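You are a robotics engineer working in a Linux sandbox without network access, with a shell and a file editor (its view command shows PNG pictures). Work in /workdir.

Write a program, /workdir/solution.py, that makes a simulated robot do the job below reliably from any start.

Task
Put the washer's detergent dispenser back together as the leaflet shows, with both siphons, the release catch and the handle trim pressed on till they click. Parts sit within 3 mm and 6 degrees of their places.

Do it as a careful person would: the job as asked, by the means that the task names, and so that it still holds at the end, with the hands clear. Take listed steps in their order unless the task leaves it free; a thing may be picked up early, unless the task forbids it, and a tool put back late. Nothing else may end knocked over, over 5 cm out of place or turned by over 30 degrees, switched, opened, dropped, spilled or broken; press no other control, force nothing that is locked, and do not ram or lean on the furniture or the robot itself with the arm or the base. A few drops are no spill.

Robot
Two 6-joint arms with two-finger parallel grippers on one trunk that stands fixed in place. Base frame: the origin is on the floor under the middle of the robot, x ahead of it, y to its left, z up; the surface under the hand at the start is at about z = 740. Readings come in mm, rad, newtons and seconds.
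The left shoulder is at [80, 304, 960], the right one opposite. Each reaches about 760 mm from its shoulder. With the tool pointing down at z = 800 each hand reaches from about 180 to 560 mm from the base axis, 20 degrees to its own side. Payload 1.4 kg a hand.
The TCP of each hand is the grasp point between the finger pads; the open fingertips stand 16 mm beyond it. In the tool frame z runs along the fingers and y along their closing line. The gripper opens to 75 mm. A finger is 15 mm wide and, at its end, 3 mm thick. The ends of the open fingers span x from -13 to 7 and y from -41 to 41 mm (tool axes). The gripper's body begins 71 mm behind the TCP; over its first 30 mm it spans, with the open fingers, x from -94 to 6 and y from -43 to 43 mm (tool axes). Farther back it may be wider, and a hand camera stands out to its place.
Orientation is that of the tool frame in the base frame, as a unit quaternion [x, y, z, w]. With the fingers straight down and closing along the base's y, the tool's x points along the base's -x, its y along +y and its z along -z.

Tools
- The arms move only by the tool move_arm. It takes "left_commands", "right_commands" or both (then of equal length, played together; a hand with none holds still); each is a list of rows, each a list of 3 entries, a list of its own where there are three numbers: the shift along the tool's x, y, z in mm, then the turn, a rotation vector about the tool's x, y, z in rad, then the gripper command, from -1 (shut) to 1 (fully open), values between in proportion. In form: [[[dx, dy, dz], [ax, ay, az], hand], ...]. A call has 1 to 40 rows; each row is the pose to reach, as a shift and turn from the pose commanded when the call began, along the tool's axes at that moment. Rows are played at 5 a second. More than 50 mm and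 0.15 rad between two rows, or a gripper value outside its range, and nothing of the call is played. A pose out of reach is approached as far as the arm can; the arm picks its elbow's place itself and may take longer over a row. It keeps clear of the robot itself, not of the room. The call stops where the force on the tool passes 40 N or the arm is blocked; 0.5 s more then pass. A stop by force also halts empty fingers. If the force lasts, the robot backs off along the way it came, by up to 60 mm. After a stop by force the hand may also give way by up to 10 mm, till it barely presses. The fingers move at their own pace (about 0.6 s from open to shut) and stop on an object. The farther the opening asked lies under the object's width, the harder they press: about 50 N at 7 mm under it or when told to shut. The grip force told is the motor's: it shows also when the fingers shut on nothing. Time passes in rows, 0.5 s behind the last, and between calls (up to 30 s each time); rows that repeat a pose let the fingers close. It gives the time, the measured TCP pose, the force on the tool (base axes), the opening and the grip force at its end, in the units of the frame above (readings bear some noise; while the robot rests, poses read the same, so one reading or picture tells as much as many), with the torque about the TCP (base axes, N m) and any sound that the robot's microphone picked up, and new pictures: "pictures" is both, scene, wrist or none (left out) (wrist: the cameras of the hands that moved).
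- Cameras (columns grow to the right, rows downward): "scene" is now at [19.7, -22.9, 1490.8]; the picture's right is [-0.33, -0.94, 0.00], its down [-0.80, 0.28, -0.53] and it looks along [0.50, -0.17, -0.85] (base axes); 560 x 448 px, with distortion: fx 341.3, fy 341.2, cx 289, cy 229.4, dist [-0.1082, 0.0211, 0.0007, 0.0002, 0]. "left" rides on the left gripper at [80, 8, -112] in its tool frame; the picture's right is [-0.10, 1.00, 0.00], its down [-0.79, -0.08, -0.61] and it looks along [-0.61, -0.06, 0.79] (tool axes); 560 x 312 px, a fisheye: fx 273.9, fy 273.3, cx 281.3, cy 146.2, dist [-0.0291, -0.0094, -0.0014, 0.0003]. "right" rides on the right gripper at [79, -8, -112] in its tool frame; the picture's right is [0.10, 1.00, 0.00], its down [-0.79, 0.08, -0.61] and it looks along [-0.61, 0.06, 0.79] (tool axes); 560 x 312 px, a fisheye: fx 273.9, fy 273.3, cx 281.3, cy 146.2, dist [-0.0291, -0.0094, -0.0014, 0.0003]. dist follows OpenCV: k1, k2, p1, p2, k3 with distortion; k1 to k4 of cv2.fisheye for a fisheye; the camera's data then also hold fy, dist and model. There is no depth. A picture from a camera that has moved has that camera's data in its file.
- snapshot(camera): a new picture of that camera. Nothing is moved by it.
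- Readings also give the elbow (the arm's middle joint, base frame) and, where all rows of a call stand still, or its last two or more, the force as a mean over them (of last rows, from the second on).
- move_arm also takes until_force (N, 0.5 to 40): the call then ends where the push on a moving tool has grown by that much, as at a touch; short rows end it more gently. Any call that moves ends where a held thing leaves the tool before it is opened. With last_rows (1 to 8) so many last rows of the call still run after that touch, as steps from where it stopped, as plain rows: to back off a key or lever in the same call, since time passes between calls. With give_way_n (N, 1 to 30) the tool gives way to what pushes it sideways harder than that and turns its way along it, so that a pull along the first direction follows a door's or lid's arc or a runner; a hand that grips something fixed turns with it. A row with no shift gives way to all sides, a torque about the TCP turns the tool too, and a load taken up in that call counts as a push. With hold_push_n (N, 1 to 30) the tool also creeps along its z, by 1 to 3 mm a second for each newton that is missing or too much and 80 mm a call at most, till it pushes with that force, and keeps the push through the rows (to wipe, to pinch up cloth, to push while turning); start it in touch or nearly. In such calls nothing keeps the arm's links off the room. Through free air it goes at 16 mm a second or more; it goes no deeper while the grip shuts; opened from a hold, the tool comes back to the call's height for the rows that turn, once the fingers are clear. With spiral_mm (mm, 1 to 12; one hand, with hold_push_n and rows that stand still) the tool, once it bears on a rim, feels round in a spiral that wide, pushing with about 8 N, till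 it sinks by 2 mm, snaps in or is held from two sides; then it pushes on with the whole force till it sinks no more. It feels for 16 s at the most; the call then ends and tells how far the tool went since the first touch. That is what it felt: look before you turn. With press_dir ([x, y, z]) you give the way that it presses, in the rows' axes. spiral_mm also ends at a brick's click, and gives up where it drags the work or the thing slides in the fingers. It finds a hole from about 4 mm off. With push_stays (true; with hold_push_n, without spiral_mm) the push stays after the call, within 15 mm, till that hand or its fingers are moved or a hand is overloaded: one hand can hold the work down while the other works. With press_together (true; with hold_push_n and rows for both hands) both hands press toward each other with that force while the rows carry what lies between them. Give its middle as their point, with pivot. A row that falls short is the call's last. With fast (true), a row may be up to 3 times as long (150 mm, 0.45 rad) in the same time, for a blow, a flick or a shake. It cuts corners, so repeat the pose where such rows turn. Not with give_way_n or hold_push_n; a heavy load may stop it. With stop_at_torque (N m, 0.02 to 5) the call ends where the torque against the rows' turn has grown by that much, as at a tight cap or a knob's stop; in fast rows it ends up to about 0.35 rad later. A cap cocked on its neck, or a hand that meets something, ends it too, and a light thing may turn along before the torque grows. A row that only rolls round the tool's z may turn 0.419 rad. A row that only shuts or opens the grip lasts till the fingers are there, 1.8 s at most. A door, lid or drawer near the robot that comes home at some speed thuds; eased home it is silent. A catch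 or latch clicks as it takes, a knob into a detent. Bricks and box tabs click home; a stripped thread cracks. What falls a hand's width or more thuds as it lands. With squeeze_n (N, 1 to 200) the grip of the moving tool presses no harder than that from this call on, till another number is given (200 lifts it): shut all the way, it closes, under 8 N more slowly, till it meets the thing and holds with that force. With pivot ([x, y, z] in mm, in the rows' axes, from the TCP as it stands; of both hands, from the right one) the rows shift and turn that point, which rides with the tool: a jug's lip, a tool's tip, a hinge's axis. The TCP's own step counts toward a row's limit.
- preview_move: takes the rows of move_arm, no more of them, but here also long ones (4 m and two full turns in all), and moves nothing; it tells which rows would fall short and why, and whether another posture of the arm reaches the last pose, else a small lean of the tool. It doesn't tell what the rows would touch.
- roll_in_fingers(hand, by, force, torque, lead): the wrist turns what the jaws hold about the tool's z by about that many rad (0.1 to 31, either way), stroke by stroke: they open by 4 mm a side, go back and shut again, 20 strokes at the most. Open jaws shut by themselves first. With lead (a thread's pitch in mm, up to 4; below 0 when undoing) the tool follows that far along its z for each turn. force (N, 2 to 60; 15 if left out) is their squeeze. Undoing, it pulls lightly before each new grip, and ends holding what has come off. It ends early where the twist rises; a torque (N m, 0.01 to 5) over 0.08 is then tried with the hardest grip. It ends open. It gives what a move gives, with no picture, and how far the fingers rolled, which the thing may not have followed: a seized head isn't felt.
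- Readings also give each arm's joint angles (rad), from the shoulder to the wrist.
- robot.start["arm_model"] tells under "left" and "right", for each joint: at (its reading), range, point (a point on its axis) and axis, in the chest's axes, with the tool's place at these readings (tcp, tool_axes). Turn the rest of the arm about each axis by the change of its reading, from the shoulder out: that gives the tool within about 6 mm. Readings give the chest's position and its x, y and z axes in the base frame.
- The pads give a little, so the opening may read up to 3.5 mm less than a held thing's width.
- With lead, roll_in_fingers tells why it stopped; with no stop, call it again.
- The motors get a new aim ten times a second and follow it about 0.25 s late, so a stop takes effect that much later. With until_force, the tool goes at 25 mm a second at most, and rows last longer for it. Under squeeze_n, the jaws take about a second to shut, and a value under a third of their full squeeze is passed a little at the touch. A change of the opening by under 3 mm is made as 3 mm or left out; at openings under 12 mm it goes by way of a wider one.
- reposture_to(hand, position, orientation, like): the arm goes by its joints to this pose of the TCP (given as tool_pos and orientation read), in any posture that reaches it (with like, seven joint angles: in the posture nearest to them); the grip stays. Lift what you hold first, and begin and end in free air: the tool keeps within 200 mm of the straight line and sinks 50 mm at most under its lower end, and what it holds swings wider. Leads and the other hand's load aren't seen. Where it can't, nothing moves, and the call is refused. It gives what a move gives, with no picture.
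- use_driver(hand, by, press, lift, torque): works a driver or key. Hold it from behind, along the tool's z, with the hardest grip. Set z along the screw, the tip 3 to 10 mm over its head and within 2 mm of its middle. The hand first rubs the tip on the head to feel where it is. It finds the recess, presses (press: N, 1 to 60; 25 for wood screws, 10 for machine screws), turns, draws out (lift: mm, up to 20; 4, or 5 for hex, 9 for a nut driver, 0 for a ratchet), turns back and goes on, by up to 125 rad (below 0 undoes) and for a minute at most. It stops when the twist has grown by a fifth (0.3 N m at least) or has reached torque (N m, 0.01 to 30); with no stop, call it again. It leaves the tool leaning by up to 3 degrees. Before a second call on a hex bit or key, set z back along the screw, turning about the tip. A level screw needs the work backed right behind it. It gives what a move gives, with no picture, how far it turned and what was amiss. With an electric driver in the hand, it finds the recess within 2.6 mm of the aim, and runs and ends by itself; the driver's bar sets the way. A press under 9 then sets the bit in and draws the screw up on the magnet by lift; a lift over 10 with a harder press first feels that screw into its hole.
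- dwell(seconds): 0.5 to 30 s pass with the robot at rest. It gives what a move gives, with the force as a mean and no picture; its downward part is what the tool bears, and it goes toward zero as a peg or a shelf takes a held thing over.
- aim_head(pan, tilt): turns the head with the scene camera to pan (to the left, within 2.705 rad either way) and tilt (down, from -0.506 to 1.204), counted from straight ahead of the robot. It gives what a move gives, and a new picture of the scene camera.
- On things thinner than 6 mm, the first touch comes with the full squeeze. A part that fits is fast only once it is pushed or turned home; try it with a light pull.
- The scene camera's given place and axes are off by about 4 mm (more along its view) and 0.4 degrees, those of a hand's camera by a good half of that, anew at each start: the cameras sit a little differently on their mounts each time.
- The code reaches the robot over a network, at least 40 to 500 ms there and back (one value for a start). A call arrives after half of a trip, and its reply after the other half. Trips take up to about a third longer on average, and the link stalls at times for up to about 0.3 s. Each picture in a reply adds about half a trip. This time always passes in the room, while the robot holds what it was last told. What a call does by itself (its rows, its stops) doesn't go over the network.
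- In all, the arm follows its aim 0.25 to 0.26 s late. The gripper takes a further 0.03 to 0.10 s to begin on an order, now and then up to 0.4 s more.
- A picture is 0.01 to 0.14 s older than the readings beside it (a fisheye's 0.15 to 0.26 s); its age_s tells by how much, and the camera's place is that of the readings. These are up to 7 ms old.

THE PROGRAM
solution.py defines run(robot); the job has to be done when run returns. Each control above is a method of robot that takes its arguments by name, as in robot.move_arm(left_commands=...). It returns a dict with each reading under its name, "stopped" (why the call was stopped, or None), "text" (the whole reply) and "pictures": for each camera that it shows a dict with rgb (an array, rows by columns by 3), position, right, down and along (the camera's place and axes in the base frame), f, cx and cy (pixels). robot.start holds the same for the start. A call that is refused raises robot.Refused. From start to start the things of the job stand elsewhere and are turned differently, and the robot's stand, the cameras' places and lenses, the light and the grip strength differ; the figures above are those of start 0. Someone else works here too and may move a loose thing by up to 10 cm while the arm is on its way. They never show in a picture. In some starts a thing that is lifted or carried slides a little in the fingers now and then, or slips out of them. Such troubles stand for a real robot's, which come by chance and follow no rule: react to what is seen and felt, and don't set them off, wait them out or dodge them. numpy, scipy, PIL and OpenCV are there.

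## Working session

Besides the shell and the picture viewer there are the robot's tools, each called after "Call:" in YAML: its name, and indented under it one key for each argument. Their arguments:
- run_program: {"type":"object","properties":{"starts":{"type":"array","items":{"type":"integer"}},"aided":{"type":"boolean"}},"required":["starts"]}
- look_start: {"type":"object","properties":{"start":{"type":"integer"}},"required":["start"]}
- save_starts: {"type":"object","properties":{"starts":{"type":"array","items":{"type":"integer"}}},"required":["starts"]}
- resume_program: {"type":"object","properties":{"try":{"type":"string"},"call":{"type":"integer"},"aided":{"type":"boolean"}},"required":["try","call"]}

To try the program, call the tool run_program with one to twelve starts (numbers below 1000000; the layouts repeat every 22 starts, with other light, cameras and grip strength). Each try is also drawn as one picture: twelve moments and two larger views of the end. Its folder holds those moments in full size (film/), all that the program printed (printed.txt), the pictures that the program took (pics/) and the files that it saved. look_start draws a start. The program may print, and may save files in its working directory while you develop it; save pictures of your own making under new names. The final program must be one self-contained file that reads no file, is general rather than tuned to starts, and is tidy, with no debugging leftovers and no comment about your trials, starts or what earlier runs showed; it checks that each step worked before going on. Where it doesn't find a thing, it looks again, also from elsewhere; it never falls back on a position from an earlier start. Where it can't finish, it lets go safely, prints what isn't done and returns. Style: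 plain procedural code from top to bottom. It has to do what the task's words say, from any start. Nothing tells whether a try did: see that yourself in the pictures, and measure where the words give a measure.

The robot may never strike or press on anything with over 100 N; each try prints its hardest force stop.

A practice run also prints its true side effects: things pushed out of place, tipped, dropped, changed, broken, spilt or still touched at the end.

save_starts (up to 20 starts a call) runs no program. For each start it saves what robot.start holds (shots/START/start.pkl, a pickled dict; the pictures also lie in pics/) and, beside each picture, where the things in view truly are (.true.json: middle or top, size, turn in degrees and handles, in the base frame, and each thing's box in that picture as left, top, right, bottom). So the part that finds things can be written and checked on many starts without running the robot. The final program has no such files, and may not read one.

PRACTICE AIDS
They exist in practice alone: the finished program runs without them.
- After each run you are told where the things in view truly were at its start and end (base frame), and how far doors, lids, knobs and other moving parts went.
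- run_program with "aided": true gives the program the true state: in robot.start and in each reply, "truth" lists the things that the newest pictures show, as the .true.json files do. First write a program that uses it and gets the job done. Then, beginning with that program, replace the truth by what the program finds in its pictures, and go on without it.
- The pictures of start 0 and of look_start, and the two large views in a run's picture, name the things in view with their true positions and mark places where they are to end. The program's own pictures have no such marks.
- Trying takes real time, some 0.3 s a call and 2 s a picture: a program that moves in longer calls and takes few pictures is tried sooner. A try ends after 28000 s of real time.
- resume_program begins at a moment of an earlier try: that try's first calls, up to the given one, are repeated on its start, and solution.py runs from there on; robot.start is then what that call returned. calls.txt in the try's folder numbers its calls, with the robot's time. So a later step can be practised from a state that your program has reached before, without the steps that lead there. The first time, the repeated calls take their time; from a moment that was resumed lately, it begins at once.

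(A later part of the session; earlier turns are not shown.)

View /workdir/tmp/a.png

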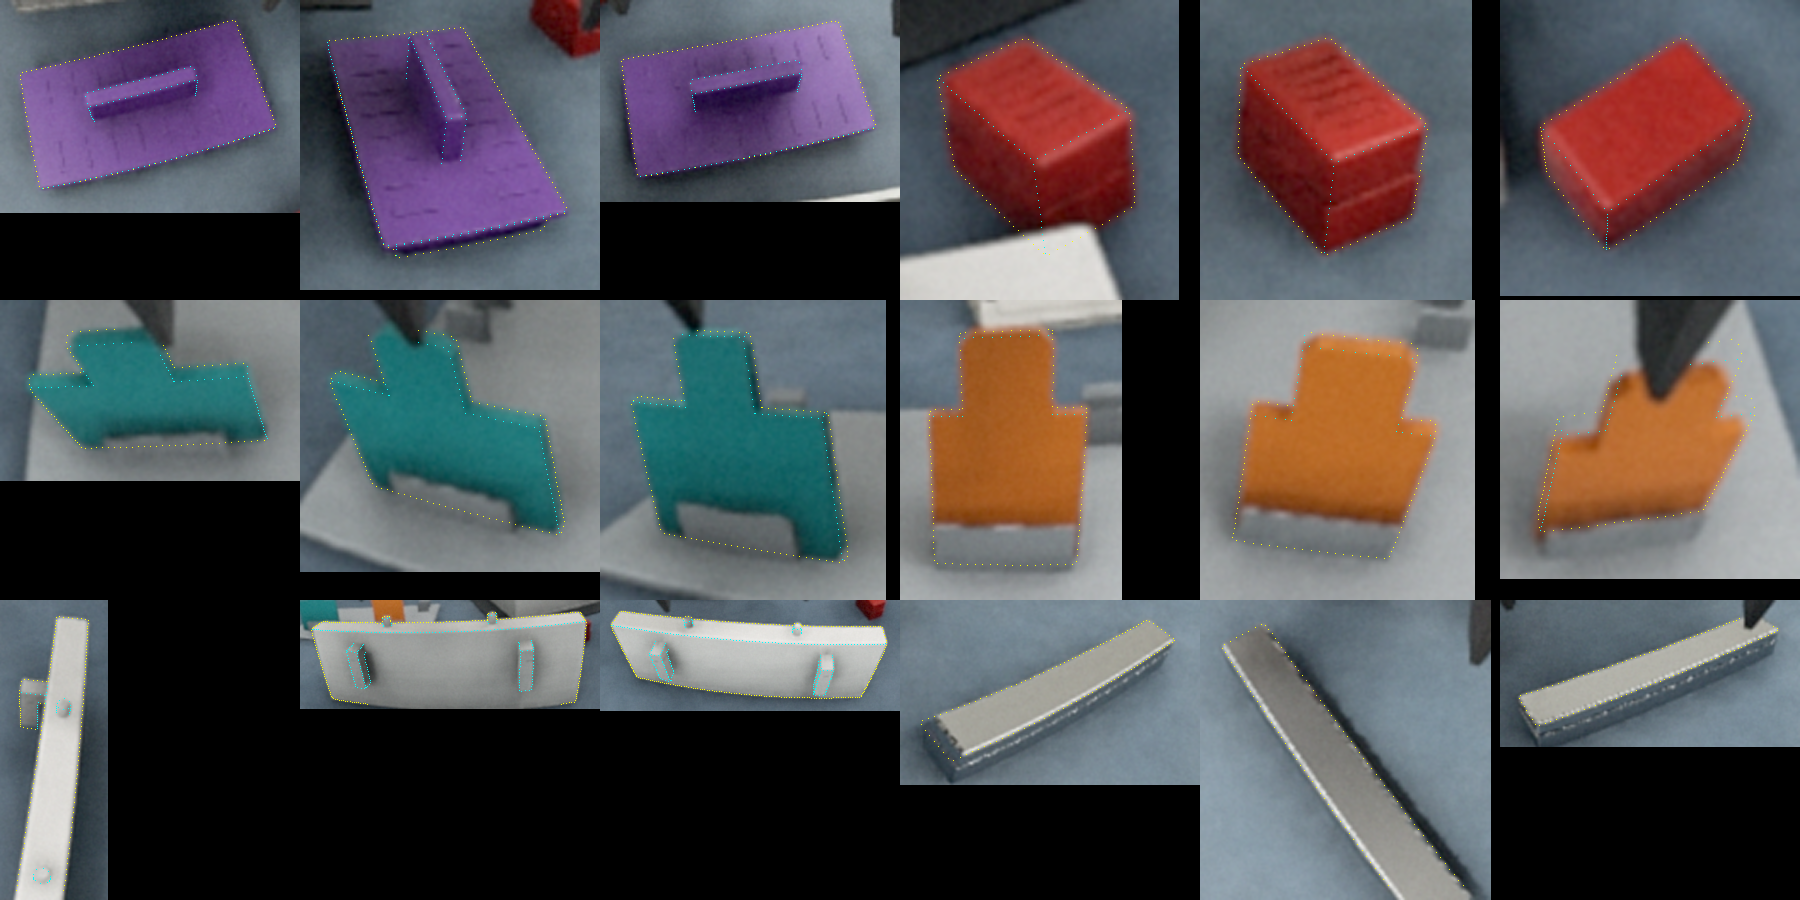

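```bash
cd /workdir && ls && wc -l src/* dev/* && cat src/p1_geometry.py src/p2_shapes.py
```

```text
dev
pics
runs
shots
solution.py
src
start0
tmp
  118 src/p1_geometry.py
   69 src/p2_shapes.py
  228 src/p3_vision.py
   99 dev/base.py
   13 dev/crop.py
   15 dev/e1.py
   21 dev/e2.py
   18 dev/e3.py
   17 dev/e4.py
    7 dev/e5.py
   74 dev/eng0.py
   14 dev/mont.py
   35 dev/off.py
   52 dev/vis0.py
  780 total
"""Puts the washer's detergent dispenser together in the order of its leaflet.

Lengths are in mm, poses are 4x4 matrices. Every part has its origin in the middle of its
underside, with x to the right, y to the rear and z up as it sits in the dispenser.
"""
import cv2
import numpy as np
from scipy.spatial import ConvexHull
from scipy.spatial.transform import Rotation

TABLE_Z = 740.0
X, Y, Z = np.eye(3)
DEG = np.pi / 180


# ---------------------------------------------------------------- poses

def turn(vector):
    return Rotation.from_rotvec(vector).as_matrix()


def pose(place=(0, 0, 0), axes=np.eye(3)):
    place, axes = np.asarray(place, float), np.asarray(axes, float)
    T = np.zeros(np.broadcast_shapes(place.shape[:-1], axes.shape[:-2]) + (4, 4))
    T[..., :3, :3], T[..., :3, 3], T[..., 3, 3] = axes, place, 1
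    return T


def inv(T):
    return np.linalg.inv(T)


def apply(T, points):
    return np.asarray(points, float) @ np.swapaxes(T[..., :3, :3], -1, -2) + (T[:3, 3] if T.ndim == 2 else T[..., None, :3, 3])


def unit(v):
    return v / (np.linalg.norm(v, axis=-1, keepdims=True) + 1e-12)


def to_pose(step):
    return pose(step[:3], turn(step[3:]))


def to_step(T):
    return np.r_[T[:3, 3], Rotation.from_matrix(T[:3, :3]).as_rotvec()]


def shifted(T, by):
    return pose(by) @ T


def turned(T, vector, about):
    R = turn(vector)
    return pose(about - R @ about, R) @ T


def angle_between(a, b):
    return np.arccos(np.clip(np.sum(unit(a) * unit(b), -1), -1, 1))


def aligning(a, b):
    """The smallest turn that takes direction a to direction b."""
    return unit(np.cross(a, b)) * angle_between(a, b)


# ---------------------------------------------------------------- the arms

SIDE = {'left': 1.0, 'right': -1.0}
OTHER = {'left': 'right', 'right': 'left'}
DOWN = np.diag([-1.0, 1.0, -1.0])
JOINT_LOW = np.array([-2.58, -1.535, 0.035, -1.535, 0.035, -2.059])
JOINT_HIGH = np.array([3.01, 2.059, 3.054, 1.535, 3.106, 2.059])
UPPER_ARM, FOREARM, FOREARM_RISE, WRIST_LINK, SHOULDER_OUT = 264.0, 245.0, 60.0, 74.0, 20.0
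WRIST_IN_TOOL = np.array([-44.0, 0.0, -166.3])


def arm_base(hand):
    return np.array([60.0, 300.0 * SIDE[hand], 960.0])


def joints_for(hand, T):
    """Joint angles for tool poses, and how much room is left to the nearest limit (below 0: out of reach)."""
    s, R = SIDE[hand], T[..., :3, :3]
    wrist = T[..., :3, 3] + R @ WRIST_IN_TOOL - arm_base(hand)
    swing = np.arctan2(wrist[..., 1], wrist[..., 0])
    cos, sin, along = np.cos(swing), np.sin(swing), R[..., 2]
    lean = np.arctan2(along[..., 0] * cos + along[..., 1] * sin, -along[..., 2])
    aside = np.arcsin(np.clip(along[..., 1] * cos - along[..., 0] * sin, -1, 1))
    out = np.hypot(wrist[..., 0], wrist[..., 1]) - SHOULDER_OUT - WRIST_LINK * np.sin(lean)
    up = wrist[..., 2] + WRIST_LINK * np.cos(lean)
    a, b, span = UPPER_ARM, np.hypot(FOREARM, FOREARM_RISE), np.hypot(out, up)
    bend = np.arccos(np.clip((span ** 2 - a * a - b * b) / (2 * a * b), -1, 1))
    shoulder = np.arctan2(out, up) - np.arctan2(b * np.sin(bend), a + b * np.cos(bend))
    elbow = bend + np.arctan2(FOREARM_RISE, FOREARM)
    level = -np.stack([np.cos(lean) * cos, np.cos(lean) * sin, np.sin(lean)], -1)
    roll = np.arctan2(np.sum(np.cross(level, R[..., 0]) * along, -1), np.sum(level * R[..., 0], -1))
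    q = np.stack([-s * swing, shoulder, elbow, np.pi - lean - shoulder - elbow, np.pi / 2 + s * aside, -s * roll], -1)
    return q, np.minimum(np.minimum(q - JOINT_LOW, JOINT_HIGH - q).min(-1), (a + b - span) / 100)


def arm_points(hand, q):
    """Shoulder, elbow and the two wrist points, with the tool's axes."""
    s = SIDE[hand]
    swing, fore, lean = -s * q[0], q[1] + q[2], np.pi - q[1] - q[2] - q[3]
    out = np.cumsum([SHOULDER_OUT, UPPER_ARM * np.sin(q[1]), FOREARM * np.sin(fore) - FOREARM_RISE * np.cos(fore),
                     WRIST_LINK * np.sin(lean)])
    up = np.cumsum([0, UPPER_ARM * np.cos(q[1]), FOREARM * np.cos(fore) + FOREARM_RISE * np.sin(fore),
                    -WRIST_LINK * np.cos(lean)])
    points = arm_base(hand) + np.stack([out * np.cos(swing), out * np.sin(swing), up], 1)
    return points, turn(Z * swing) @ turn(-Y * lean) @ turn(X * s * (q[4] - np.pi / 2)) @ DOWN @ turn(-Z * s * q[5])


def tool_for(hand, q):
    points, R = arm_points(hand, q)
    return pose(points[-1] - R @ WRIST_IN_TOOL, R)


# ---------------------------------------------------------------- shapes

def within(boxes, points):
    return ((points[:, None] > boxes[:, 0::2]) & (points[:, None] < boxes[:, 1::2])).all(-1).any(-1)


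def solid(boxes=(), cylinders=(), spacing=2.0):
    """A shape of boxes (x, x, y, y, z, z) and upright cylinders (x, y, radius, z, z).

    Its edges are sampled as rows of point, direction and the normals of the two faces that meet there.
    """
    boxes, cylinders = np.array(boxes, float).reshape(-1, 6), np.array(cylinders, float).reshape(-1, 5)
    edges, axes = [], np.eye(3)
    for box in boxes:
        for k in range(3):
            u, v, length = (k + 1) % 3, (k + 2) % 3, box[2 * k + 1] - box[2 * k]
            count = int(length / spacing) if length > 3.5 else 0
            for t in box[2 * k] + length * (np.arange(count) + 0.5) / max(count, 1):
                for i, j in np.ndindex(2, 2):
                    point = axes[k] * t + axes[u] * box[2 * u + i] + axes[v] * box[2 * v + j]
                    edges.append([point, axes[k], axes[u] * (2 * i - 1), axes[v] * (2 * j - 1)])
    for x, y, radius, low, high in cylinders:
        for a in np.linspace(0, 2 * np.pi, int(2 * np.pi * radius / spacing), endpoint=False):
            out = np.array([np.cos(a), np.sin(a), 0])
            edges += [[out * radius + (x, y, z), np.cross(Z, out), out, Z * up] for z, up in ((low, -1), (high, 1))]
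    edges = np.array(edges)
    cores = np.array([[x - r * 0.7, x + r * 0.7, y - r * 0.7, y + r * 0.7, low, high] for x, y, r, low, high in cylinders])
    hulls = np.array([[x - r, x + r, y - r, y + r, low, high] for x, y, r, low, high in cylinders])
    opaque, bulk = np.vstack([boxes, cores.reshape(-1, 6)]), np.vstack([boxes, hulls.reshape(-1, 6)])
    point, a, b = edges[:, 0], edges[:, 2] * 0.15, edges[:, 3] * 0.15
    buried = within(opaque, point + a + b) | within(opaque, point + a - b) | within(opaque, point - a + b)
    low, high = bulk[:, 0::2].min(0), bulk[:, 1::2].max(0)
    return {'edges': edges[~buried], 'cylinders': cylinders, 'opaque': opaque, 'bulk': bulk, 'spacing': spacing,
            'low': low, 'high': high, 'middle': (low + high) / 2}


def dispenser_boxes():
    boxes = [(-78, 78, -95, -92, 0, 50), (-78, 78, 92, 95, 0, 50), (-78, 78, -95, 95, 0, 3), (-56.25, -32.25, 73, 92, 0, 40)]
    boxes += [(x - 1.5, x + 1.5, -95, 95, 0, 50) for x in (-76.5, -12, 34, 76.5)]
    for x in (-55, 55):
        boxes += [(x - 7.5, x - 5.5, -93, -80, 0, 50), (x + 5.5, x + 7.5, -93, -80, 0, 50), (x - 7.5, x + 7.5, -82, -80, 0, 50)]
    return boxes


def plate_boxes(width, tab):
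    return [(-width / 2, width / 2, -2, 2, 0, 45), (-tab / 2, tab / 2, -2, 2, 44, 65)]


def panel_boxes():
    hooks = [box for x in (-55, 55) for box in ((x - 4, x + 4, 6, 22, 50, 56), (x - 4, x + 4, 14, 22, 26, 51))]
    return [(-95, 95, -7, 7, 0, 66)] + hooks


POSTS = [(11, 52, 4.5, 3, 35), (55.25, 56, 4.5, 3, 35)]
SHAPE = {
    'dispenser': solid(dispenser_boxes(), POSTS, 3.0),
    'blue siphon': solid((), [(0, 0, 9, 0, 35)], 1.5),
    'green siphon': solid((), [(0, 0, 9, 0, 35)], 1.5),
    'softener cover': solid([(-24.5, 24.5, -45, 45, 7, 10), (-20.5, 20.5, -42, 42, 0, 8), (-3, 3, -22, 22, 9, 26)]),
    'release catch': solid([(-15, 15, -9.5, 9.5, 0, 22)], (), 1.5),
    'gel flap': solid(plate_boxes(60, 20)),
    'bleach baffle': solid(plate_boxes(38, 20)),
    'front panel': solid(panel_boxes(), [(x, 0, 3, 65, 73) for x in (-35, 35)], 2.5),
    'handle trim': solid([(-55, 55, -8, 8, 0, 14)]),
}
HUES = {'blue siphon': (95, 155), 'gel flap': (160, 197), 'green siphon': (198, 250), 'bleach baffle': (270, 328),
        'release catch': (335, 385), 'softener cover': (35, 88)}
```

```bash
cd /workdir && cat src/p3_vision.py && cat dev/off.py dev/base.py
```

```text
# ---------------------------------------------------------------- pictures

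def project(view, points):
    """Pixels of points given in the camera's frame."""
    k, x, y, z = view['dist'], points[..., 0], points[..., 1], points[..., 2]
    if view['model'] == 'fisheye':
        r = np.hypot(x, y) + 1e-9
        t = np.minimum(np.arctan2(r, z), 1.5)
        scale = t * (1 + t ** 2 * (k[0] + t ** 2 * (k[1] + t ** 2 * (k[2] + t ** 2 * k[3])))) / r
        a, b = x * scale, y * scale
    else:
        x, y = np.clip(x / np.maximum(z, 1), -2, 2), np.clip(y / np.maximum(z, 1), -2, 2)
        r = x * x + y * y
        scale = 1 + r * (k[0] + r * (k[1] + r * k[4]))
        a = x * scale + 2 * k[2] * x * y + k[3] * (r + 2 * x * x)
        b = y * scale + 2 * k[3] * x * y + k[2] * (r + 2 * y * y)
    return np.stack([view['f'] * a + view['cx'], view['fy'] * b + view['cy']], -1)


def sample(image, pixels):
    flat = pixels.reshape(-1, 2).astype(np.float32)
    grid = np.pad(flat, ((0, 500 - len(flat) % 500), (0, 0))).reshape(-1, 500, 2)
    values = cv2.remap(image, grid, None, cv2.INTER_LINEAR, borderMode=cv2.BORDER_REPLICATE)
    return values.reshape((-1,) + image.shape[2:])[:len(flat)].reshape(pixels.shape[:-1] + image.shape[2:])


def in_picture(view, pixels, border=4):
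    rows, columns = view['rgb'].shape[:2]
    fits = (pixels > border).all(-1) & (pixels[..., 0] < columns - 1 - border) & (pixels[..., 1] < rows - 1 - border)
    if view['model'] == 'fisheye':
        fits &= np.linalg.norm(pixels - (view['cx'], view['cy']), axis=-1) < 265
    return fits


def make_view(picture):
    """A picture with its camera's pose and its colours balanced on the grey gripper or on the white things."""
    view = dict(picture, maps={}, screens=[])
    axes = np.array([picture['right'], picture['down'], picture['along']]).T
    view['pose'] = pose(picture['position'], Rotation.from_matrix(axes).as_matrix())
    view['colour'] = rgb = picture['rgb'].astype(np.float32)
    if picture['model'] == 'fisheye':
        neutral = rgb[-40:-10, 220:340].reshape(-1, 3).mean(0)
    else:
        pixels = rgb.reshape(-1, 3)
        pixels = pixels[pixels.max(1) < 252]
        neutral = np.median(pixels[pixels.sum(1) >= np.percentile(pixels.sum(1), 85)], 0)
    view['log'] = np.log(cv2.GaussianBlur(rgb, (0, 0), 0.5) * (neutral.mean() / neutral).astype(np.float32) + 8)
    return view


def likeness(view, name):
    """A map that is about 1 higher on the named thing than around it."""
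    if name not in view['maps']:
        log = view['log']
        a, b = log[..., 0] - log[..., 1], log[..., 2] - log[..., 1]
        strength = np.hypot(a, b)
        if name in HUES:
            low, high = HUES[name]
            off = np.abs((np.degrees(np.arctan2(b, a)) - (low + high) / 2 + 180) % 360 - 180) - (high - low) / 2
            value = np.clip((strength - 0.3) / 0.35, 0, 1) * np.clip(1 - off / 8, 0, 1)
        else:
            value = (log[..., 1] + 1.2 * np.clip(a - b, -0.5, 0.05) - 2 * np.clip(strength - 0.35, 0, 0.4)) / 0.5
        view['maps'][name] = value.astype(np.float32)
    return view['maps'][name]


def ray_hits(boxes, starts, ways, reach, grow=-0.05):
    ways = np.where(np.abs(ways) < 1e-9, 1e-9, ways)[:, None]
    t1, t2 = (boxes[:, 0::2] - grow - starts[:, None]) / ways, (boxes[:, 1::2] + grow - starts[:, None]) / ways
    enter, leave = np.minimum(t1, t2).max(-1), np.maximum(t1, t2).min(-1)
    return ((enter < leave) & (leave > 0) & (enter < reach)).any(1)


def screened(view, points):
    """Which points (camera frame) lie behind the fingers or behind other things."""
    hidden = np.zeros(len(points), bool)
    for kind, T, body in view['screens']:
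        eye, local = T[:3, 3], apply(T, points)
        if kind == 'boxes':
            hidden |= ray_hits(body, local + unit(eye - local) * 2.5, eye - local, 1, 1.2)
        else:
            start, rate = local @ body[:, :3].T + body[:, 3] - 1.0, (eye - local) @ body[:, :3].T
            t = -start / np.where(np.abs(rate) < 1e-9, 1e-9, rate)
            enter, leave = np.where(rate < 0, t, 0).max(1), np.where(rate >= 0, t, 1).min(1)
            hidden |= np.maximum(enter, 0) < np.minimum(leave, 1)
    return hidden


def outline(view, name, T):
    """The edges in sight of a thing at pose T in the camera's frame.

    Gives their points (the thing's frame), pixels, normals in the picture, whether the thing's likeness
    falls off along that normal, and the share of its edges that is in sight.
    """
    shape, eye = SHAPE[name], inv(T)[:3, 3]
    edges = [shape['edges']]
    for x, y, radius, low, high in shape['cylinders']:
        toward = np.array([eye[0] - x, eye[1] - y, 0])
        spread = np.arccos(min(1, radius / np.linalg.norm(toward)))
        for sign in (-1, 1):
            out = turn(Z * sign * spread) @ unit(toward)
            edges.append([[out * radius + (x, y, z), Z, unit(toward), 2 * out - unit(toward)]
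                          for z in np.arange(low + 2, high - 1.9, shape['spacing'] * 0.7)])
    point, along, a, b = np.concatenate(edges).transpose(1, 0, 2)
    sight = unit(eye - point)
    face_a, face_b = np.sum(sight * a, 1), np.sum(sight * b, 1)
    keep = (np.maximum(face_a, face_b) > 0.12) & ~ray_hits(shape['opaque'], point, eye - point, 1)
    out = a + b
    if name == 'dispenser':
        out = np.where(a[:, 2:] > 0.5, b, a)
        keep &= (np.maximum(a[:, 2], b[:, 2]) > 0.5) & (point[:, 2] > 38)
        border = np.ones(len(point), bool)
    else:
        border = (face_a * face_b <= 0) & ~ray_hits(shape['opaque'], point + out * 0.8, -sight, 1e3)
        if name == 'handle trim':
            top = np.where(a[:, 2] > 0.5, face_a, np.where(b[:, 2] > 0.5, face_b, -1)) > 0.12
            out, border, keep = np.where(a[:, 2:] > 0.5, b, a), top, keep & top
    point, along, out, border = point[keep], along[keep], out[keep], border[keep]
    seen = apply(T, point)
    pixel = project(view, seen)
    tangent = project(view, apply(T, point + along * 0.1)) - pixel
    normal = unit(tangent[:, ::-1] * (-1, 1))
    normal *= np.where(np.sum((project(view, apply(T, point + out * 0.1)) - pixel) * normal, 1) < 0, -1, 1)[:, None]
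    clear = in_picture(view, pixel) & ~screened(view, seen)
    return point[clear], pixel[clear], normal[clear], border[clear], clear.sum() / max(len(clear), 1)


def contrast(view, name, pixel, normal, shifts, blur):
    """How well an outline parts the thing's likeness from its surroundings, for each shift in the picture."""
    key = (name, blur)
    if key not in view['maps']:
        view['maps'][key] = cv2.GaussianBlur(likeness(view, name), (0, 0), blur)
    image, at, gap = view['maps'][key], pixel + shifts[:, None], normal * (0.7 + blur)
    return np.clip((sample(image, at - gap) - sample(image, at + gap)) / 0.6, -0.5, 1).mean(1)


def search(view, name, guesses, reach, step=2.0):
    """Tries each guess (camera frame) at every shift within reach pixels; gives (score, pose), the best first."""
    line = np.arange(-np.ceil(reach / step), np.ceil(reach / step) + 1) * step
    shifts = np.stack(np.meshgrid(line, line), -1).reshape(-1, 2)
    found = []
    for T in guesses:
        _, pixel, normal, border, share = outline(view, name, T)
        pixel, normal = pixel[border], normal[border]
        if len(pixel) < 8:
            continue
        some = np.linspace(0, len(pixel) - 1, min(len(pixel), 140)).astype(int)
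        scores = contrast(view, name, pixel[some], normal[some], shifts, step * 0.5)
        scores -= 0.04 * np.sum((shifts / (reach + step)) ** 2, 1)
        centre = apply(T, SHAPE[name]['middle'])
        swings = np.array([np.cross(centre, X), np.cross(centre, Y)])
        swings = unit(swings) * 0.01
        moves = np.array([project(view, turn(w) @ centre) - project(view, centre) for w in swings])
        swing = np.linalg.solve(moves.T, shifts[scores.argmax()]) @ swings
        found.append((scores.max() * min(1, 0.4 + 1.5 * share), pose(axes=turn(swing)) @ T))
    return sorted(found, key=lambda item: -item[0])


def edge_offsets(view, name, pixel, normal, border, reach):
    """For each edge point the distance along its normal to the edge in the picture, and a weight."""
    steps = np.arange(-reach - 1, reach + 1.01, 0.5)
    line = pixel[:, None] + steps[:, None] * normal[:, None]
    aside = (normal[:, ::-1] * (-0.8, 0.8))[:, None]
    colour = sum(sample(view['colour'], line + k * aside) for k in (-1, 0, 1)) / 3
    slope = np.linalg.norm(colour[:, 2:] - colour[:, :-2], axis=2) / 1.73
    line, steps = line[:, 1:-1], steps[1:-1]
    like = likeness(view, name)
    inner, outer = sample(like, line - 1.8 * normal[:, None]), sample(like, line + 1.8 * normal[:, None])
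    trust = np.clip((inner - outer) / 0.4, 0, 1)
    crease = np.clip(np.minimum(inner, outer) * 2, 0, 1) if name in HUES else np.ones_like(inner)
    trust = np.where(border[:, None], trust, 0.6 * crease * (reach < 2.6))
    peak = (slope[:, 1:-1] > slope[:, :-2]) & (slope[:, 1:-1] >= slope[:, 2:])
    merit = np.where(peak, np.sqrt(slope * 1.0)[:, 1:-1] * trust[:, 1:-1], 0) * np.exp(-0.5 * (steps[1:-1] / reach) ** 2)
    rows, best = np.arange(len(pixel)), merit.argmax(1) + 1
    before, top, after = slope[rows, best - 1], slope[rows, best], slope[rows, best + 1]
    offset = steps[best] + np.clip(0.25 * (before - after) / np.minimum(before - 2 * top + after, -1e-6), -0.5, 0.5)
    return offset, np.clip((top - 2.5) / 12, 0, 1) * trust[rows, best] * (merit.max(1) > 0)


def refine(view, name, T, prior, information, reaches=(5, 4, 3, 2, 2, 1.5)):
    """Fits the thing's edges to the picture, held toward a prior pose (information: about the thing's own axes).

    Gives the pose in the camera's frame, the share of its border that fits, and what the picture tells of the pose.
    """
    fit, told = 0.0, np.zeros((6, 6))
    for reach in reaches:
        point, pixel, normal, border, _ = outline(view, name, T)
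        if border.sum() < 8:
            return T, 0.0, told
        offset, weight = edge_offsets(view, name, pixel, normal, border, reach)
        nudges = np.diag([0.1, 0.1, 0.1, 0.002, 0.002, 0.002])
        rates = np.stack([np.sum((project(view, apply(T @ to_pose(n), point)) - pixel) * normal, 1) / n.sum() for n in nudges], 1)
        away, step = to_step(inv(prior) @ T), np.zeros(6)
        for width in (reach * 0.6, reach * 0.4, reach * 0.25, max(0.35, reach * 0.15)):
            miss = offset - rates @ step
            share = weight / (1 + (miss / width) ** 2) ** 1.5 / (0.5 + 0.25 * reach) ** 2
            told = rates.T @ (rates * share[:, None])
            step = np.linalg.solve(told + information, rates.T @ (share * offset) - information @ away)
        T = T @ to_pose(step)
        fit = np.mean((np.abs(offset - rates @ step) < 0.8)[border] * np.clip(weight[border] * 3, 0, 1))
    return T, fit, told


def spread(millimetres, degrees):
    """Information matrix for standard deviations along and about the three axes."""
    return np.diag(1 / np.r_[np.broadcast_to(millimetres, 3), np.broadcast_to(degrees, 3) * DEG] ** 2)


# Half of the gripper: rows of tool x, thickness and tool z of a finger's outline.
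FINGER = np.array([(6.5, 2.5, 16), (-5, 2.5, 16), (6.5, 5, 0), (-18, 5, 0), (6.5, 9, -15), (-31, 9, -15), (6.5, 15, -30),
                   (-46, 15, -30), (6.5, 22, -40), (-60, 22, -40), (6.5, 28, -50), (-98, 28, -50), (6.5, 31, -68), (-98, 31, -68)])
PALM = np.array([(-98, 8, -50, 50, -100, -64), (-76, -12, -32, 32, -200, -100)], float)


def finger_corners(opening, sign, rows=slice(None)):
    x, thick, z = FINGER[rows].T
    return np.vstack([np.stack([x, sign * (opening / 2 + thick * k), z], 1) for k in (0, 1)])


def gripper_screens(camera_in_tool, opening):
    screens = [('boxes', camera_in_tool, PALM)]
    for sign in (-1, 1):
        for rows in (slice(0, 6), slice(4, 10), slice(8, 14)):
            planes = np.unique(ConvexHull(finger_corners(opening, sign, rows)).equations.round(5), axis=0)
            screens.append(('planes', camera_in_tool, planes))
    return screens


import glob,json,pickle,time,sys
for _f in sorted(glob.glob('/workdir/src/p*.py')): exec(compile(open(_f).read(),_f,'exec'))
np.set_printoptions(precision=2,suppress=True,linewidth=170)
def load(f):
    p=json.load(open(f[:-4]+'.json')); p['rgb']=cv2.imread(f)[...,::-1].copy(); p['file']=f; return p
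def tile(ims,cols):
    H=max(i.shape[0] for i in ims); W=max(i.shape[1] for i in ims)
    ims=[np.pad(i,((0,H-i.shape[0]),(0,W-i.shape[1]),(0,0))) for i in ims]
    while len(ims)%cols: ims.append(np.zeros_like(ims[0]))
    return np.vstack([np.hstack(ims[i:i+cols]) for i in range(0,len(ims),cols)])
def overlay(view,items,size=330,label='',full=False):
    px=[outline(view,n,T)[1:4:2] for n,T in items]; allp=np.vstack([p[0] for p in px]+[np.zeros((0,2))])
    if len(allp)==0 or full: allp=np.array([[0,0],view['rgb'].shape[1::-1]])
    lo=np.maximum(allp.min(0)-12,0).astype(int); hi=np.minimum(allp.max(0)+12,view['rgb'].shape[1::-1]).astype(int)
    sc=min(size/(hi-lo).max(),6)
    im=(255*(view['rgb'][lo[1]:hi[1],lo[0]:hi[0],::-1]/255.)**.7).astype(np.uint8)
    im=cv2.resize(im,None,fx=sc,fy=sc,interpolation=cv2.INTER_CUBIC)
    for p,b in px:
        for u,k in zip(((p-lo+.5)*sc-.5).round().astype(int),b):
            if 0<=u[0]<im.shape[1] and 0<=u[1]<im.shape[0]: im[u[1],u[0]]=(0,255,255) if k else (255,255,0)
    if view['model']=='fisheye': im=im[::-1,::-1].copy()
    cv2.putText(im,label,(2,11),0,.38,(0,255,255),1); return im
def ortho(p,Tc,o,a,b,ra,rb,sc=5,grid=10,gamma=.7):
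    A=np.arange(ra[0],ra[1],1/sc); B=np.arange(rb[1],rb[0],-1/sc)
    P=np.array(o,float)+A[None,:,None]*np.array(a,float)+B[:,None,None]*np.array(b,float)
    uv=project(p,apply(Tc,P)).astype(np.float32)
    im=cv2.remap(p['rgb'][...,::-1].copy(),uv,None,cv2.INTER_CUBIC); im=(255*(im/255.)**gamma).astype(np.uint8)
    for x in np.arange(np.ceil(ra[0]/grid)*grid,ra[1],grid):
        U=int(round((x-ra[0])*sc)); cv2.putText(im,'%d'%x,(U-8,10),0,.35,(0,255,255),1)
        for y in np.arange(np.ceil(rb[0]/grid)*grid,rb[1],grid):
            V=int(round((rb[1]-y)*sc)); cv2.circle(im,(U,V),1,(0,255,255),-1); cv2.putText(im,'%d'%y,(0,V+4),0,.35,(0,255,255),1)
    return im
def true_pose(t):
    n=t['name'].replace('detergent ',''); R=turn(Z*t['yaw']*DEG)
    return pose(np.array(t['centre'])-R@SHAPE[n]['middle'],R)
import numpy as np, cv2, pickle, json
from scipy.spatial.transform import Rotation as Rot
def T_of(p,R):
    T=np.eye(4); T[:3,:3]=R; T[:3,3]=p; return T
def rv(v): return Rot.from_rotvec(v).as_matrix()
def Rz(a): return rv([0,0,a])
def inv(T): return T_of(-T[:3,:3].T@T[:3,3],T[:3,:3].T)
def unit(v): v=np.asarray(v,float); return v/np.linalg.norm(v)
def read_pose(r,h): return T_of(r[h+'_tool_pos'],Rot.from_quat(r[h+'_orientation']).as_matrix())
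def cam_pose(p): return T_of(p['position'],Rot.from_matrix(np.array([p['right'],p['down'],p['along']]).T).as_matrix())
DOWN=np.diag([-1.,1,-1])
def fk(m,q):
    T=np.eye(4)
    for i in range(7):
        if i==2: continue
        R=rv(unit(m['axis'][i])*(q[i]-m['at'][i])); p=np.array(m['point'][i])
        T=T@T_of(p-R@p,R)
    T=T@T_of(m['tcp'],Rot.from_matrix(np.array(m['tool_axes']).T).as_matrix())
    T[2,3]+=960
    return T
class S: pass
def init(robot):
    S.robot=robot; S.last=robot.start; S.log=[]
    S.cmd={h:read_pose(robot.start,h) for h in('left','right')}
    S.grip={h:robot.start[h+'_gripper_width']/37.5-1 for h in('left','right')}
    S.camT={h:inv(read_pose(robot.start,h))@cam_pose(robot.start['pictures'][h]) for h in('left','right') if h in robot.start.get('pictures',{})}
def move(h,T,g=None,step=40,rot=0.13,hold=2,**kw):
    g=S.grip[h] if g is None else g
    while True:
        D=inv(S.cmd[h])@T; w=Rot.from_matrix(D[:3,:3]).as_rotvec(); d=D[:3,3]
        n=max(1,int(np.ceil(max(np.linalg.norm(d)/step,np.linalg.norm(w)/rot))))
        m=min(n,40-hold)
        rows=[[list(d*(i+1)/n),list(w*(i+1)/n),float(np.clip(g,-1,1))] for i in range(m)]
        rows+= [rows[-1]]*hold
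        k=dict(kw); k.setdefault('pictures','none')
        r=S.robot.move_arm(**{h+'_commands':rows},**k)
        S.cmd[h]=S.cmd[h]@T_of(d*m/n,rv(w*m/n)); S.grip[h]=g; S.last=r
        S.log.append((h,S.cmd[h].copy(),{a:b for a,b in r.items()}))
        if r['stopped']: print('STOP',r['stopped']); S.cmd[h]=read_pose(r,h); return r
        if m==n: return r
def look_at(h,eye,target,down):
    a=unit(np.array(target,float)-eye); r=unit(np.cross(down,a)); d=np.cross(a,r)
    return T_of(eye,np.array([r,d,a]).T)@inv(S.camT[h])
def truth(r,name):
    for t in r.get('truth',[]):
        if t['name']==name: return t
def dump(): pickle.dump(S.log,open('log.pkl','wb'))
SIDE={'left':1.,'right':-1.}
LO=np.array([-2.58,-1.535,0.035,-1.535,0.035,-2.059]); HI=np.array([3.01,2.059,3.054,1.535,3.106,2.059])
def ik(h,T):
    s=SIDE[h]; R=T[...,:3,:3]; w=T[...,:3,3]+R@np.array([-44.,0,-166.3])-[60,300*s,960]
    az=np.arctan2(w[...,1],w[...,0]); c,n=np.cos(az),np.sin(az)
    a=R[...,2]; ar=a[...,0]*c+a[...,1]*n; an=-a[...,0]*n+a[...,1]*c
    lean=np.arctan2(ar,-a[...,2]); side=np.arcsin(np.clip(an,-1,1))
    r=np.hypot(w[...,0],w[...,1])-20-74*np.sin(lean); z=w[...,2]+74*np.cos(lean)
    L1,L2,off=264.,np.hypot(245,60),np.arctan2(60,245)
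    d=np.hypot(r,z); ce=np.clip((d*d-L1*L1-L2*L2)/(2*L1*L2),-1,1); e=np.arccos(ce)
    q1=np.arctan2(r,z)-np.arctan2(L2*np.sin(e),L1+L2*ce); q3=e+off
    q4=np.pi-lean-q1-q3
    x0=np.stack([-np.cos(lean)*c,-np.cos(lean)*n,-np.sin(lean)],-1)
    roll=np.arctan2(np.sum(np.cross(x0,R[...,0])*a,-1),np.sum(x0*R[...,0],-1))
    q=np.stack([-s*az,q1,q3,q4,np.pi/2+s*side,-s*roll],-1)
    m=np.minimum(np.minimum(q-LO,HI-q).min(-1),(L1+L2-d)/100)
    return q,m
HAND=np.array([[x,y,z] for x,y,z in [(-13,-41,16),(-13,41,16),(7,-41,16),(7,41,16),(-94,-43,-71),(-94,43,-71),(6,43,-71),(6,-43,-71),(100,-25,-95),(100,25,-95),(70,25,-90),(70,-25,-90),(105,0,-130),(-90,0,-170)]],float)
def low(T): return (HAND@T[:3,:3].T+T[:3,3])[:,2].min()
def tool_R(h,p,roll,tilt,side=0):
    az=np.arctan2(p[1]-300*SIDE[h],p[0]-60)
    return Rz(az)@rv([0,-np.radians(tilt),0])@rv([np.radians(side),0,0])@DOWN@Rz(np.radians(roll))
def view_pose(h,tgt,roll,tilt,side,floor,dmin=110,ang=17):
    R=tool_R(h,tgt,roll,tilt,side); C=S.camT[h]
    ray=C[:3,:3]@np.array([0,-np.sin(np.radians(ang)),np.cos(np.radians(ang))])
    for d in range(dmin,400,5):
        T=T_of(np.array(tgt)-R@(C[:3,3]+ray*d),R)
        if low(T)>floor: return T
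def orbit(h,tgt,floor,views,dmin=110):
    for v in views:
        T=view_pose(h,tgt,*v,floor,dmin)
        if T is None or ik(h,T)[1]<0.05: print('skip',tgt,v); continue
        U=T.copy(); U[2,3]+=50
        if ik(h,U)[1]>0.03:
            V=S.cmd[h].copy(); V[2,3]+=50
            if V[2,3]<930 and ik(h,V)[1]>0.03: move(h,V,hold=0)
            W=T_of(S.cmd[h][:3,3]*.5+U[:3,3]*.5,tool_R(h,tgt,0,0))
            if np.linalg.norm(Rot.from_matrix(U[:3,:3].T@S.cmd[h][:3,:3]).as_rotvec())>2.6: move(h,W,hold=0)
            move(h,U,hold=0)
        r=move(h,T,pictures='wrist',hold=3)
        if 'out of reach' in r['text']: print('short',tgt,v); S.cmd[h]=read_pose(r,h)
def fkq(h,q):
    s=SIDE[h]; az=-s*q[0]; lean=np.pi-q[1]-q[2]-q[3]; a=q[1]+q[2]
    r=20+264*np.sin(q[1])+245*np.sin(a)-60*np.cos(a)+74*np.sin(lean); z=264*np.cos(q[1])+245*np.cos(a)+60*np.sin(a)-74*np.cos(lean)
    R=Rz(az)@rv([0,-lean,0])@rv([s*(q[4]-np.pi/2),0,0])@DOWN@Rz(-s*q[5])
    return T_of(np.array([60+r*np.cos(az),300*s+r*np.sin(az),960+z])+R@[44,0,166.3],R)
def jrows(h,T1,n):
    q0=ik(h,S.cmd[h])[0]; q1=ik(h,T1)[0]; rows=[]
    for i in range(1,n+1):
        u=i/n; D=inv(S.cmd[h])@fkq(h,q0+(q1-q0)*(u*.5+.5*(3*u*u-2*u**3))); rows.append([list(D[:3,3]),list(Rot.from_matrix(D[:3,:3]).as_rotvec()),S.grip[h]])
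    S.cmd[h]=T1
    return rows+[rows[-1]]*2
```

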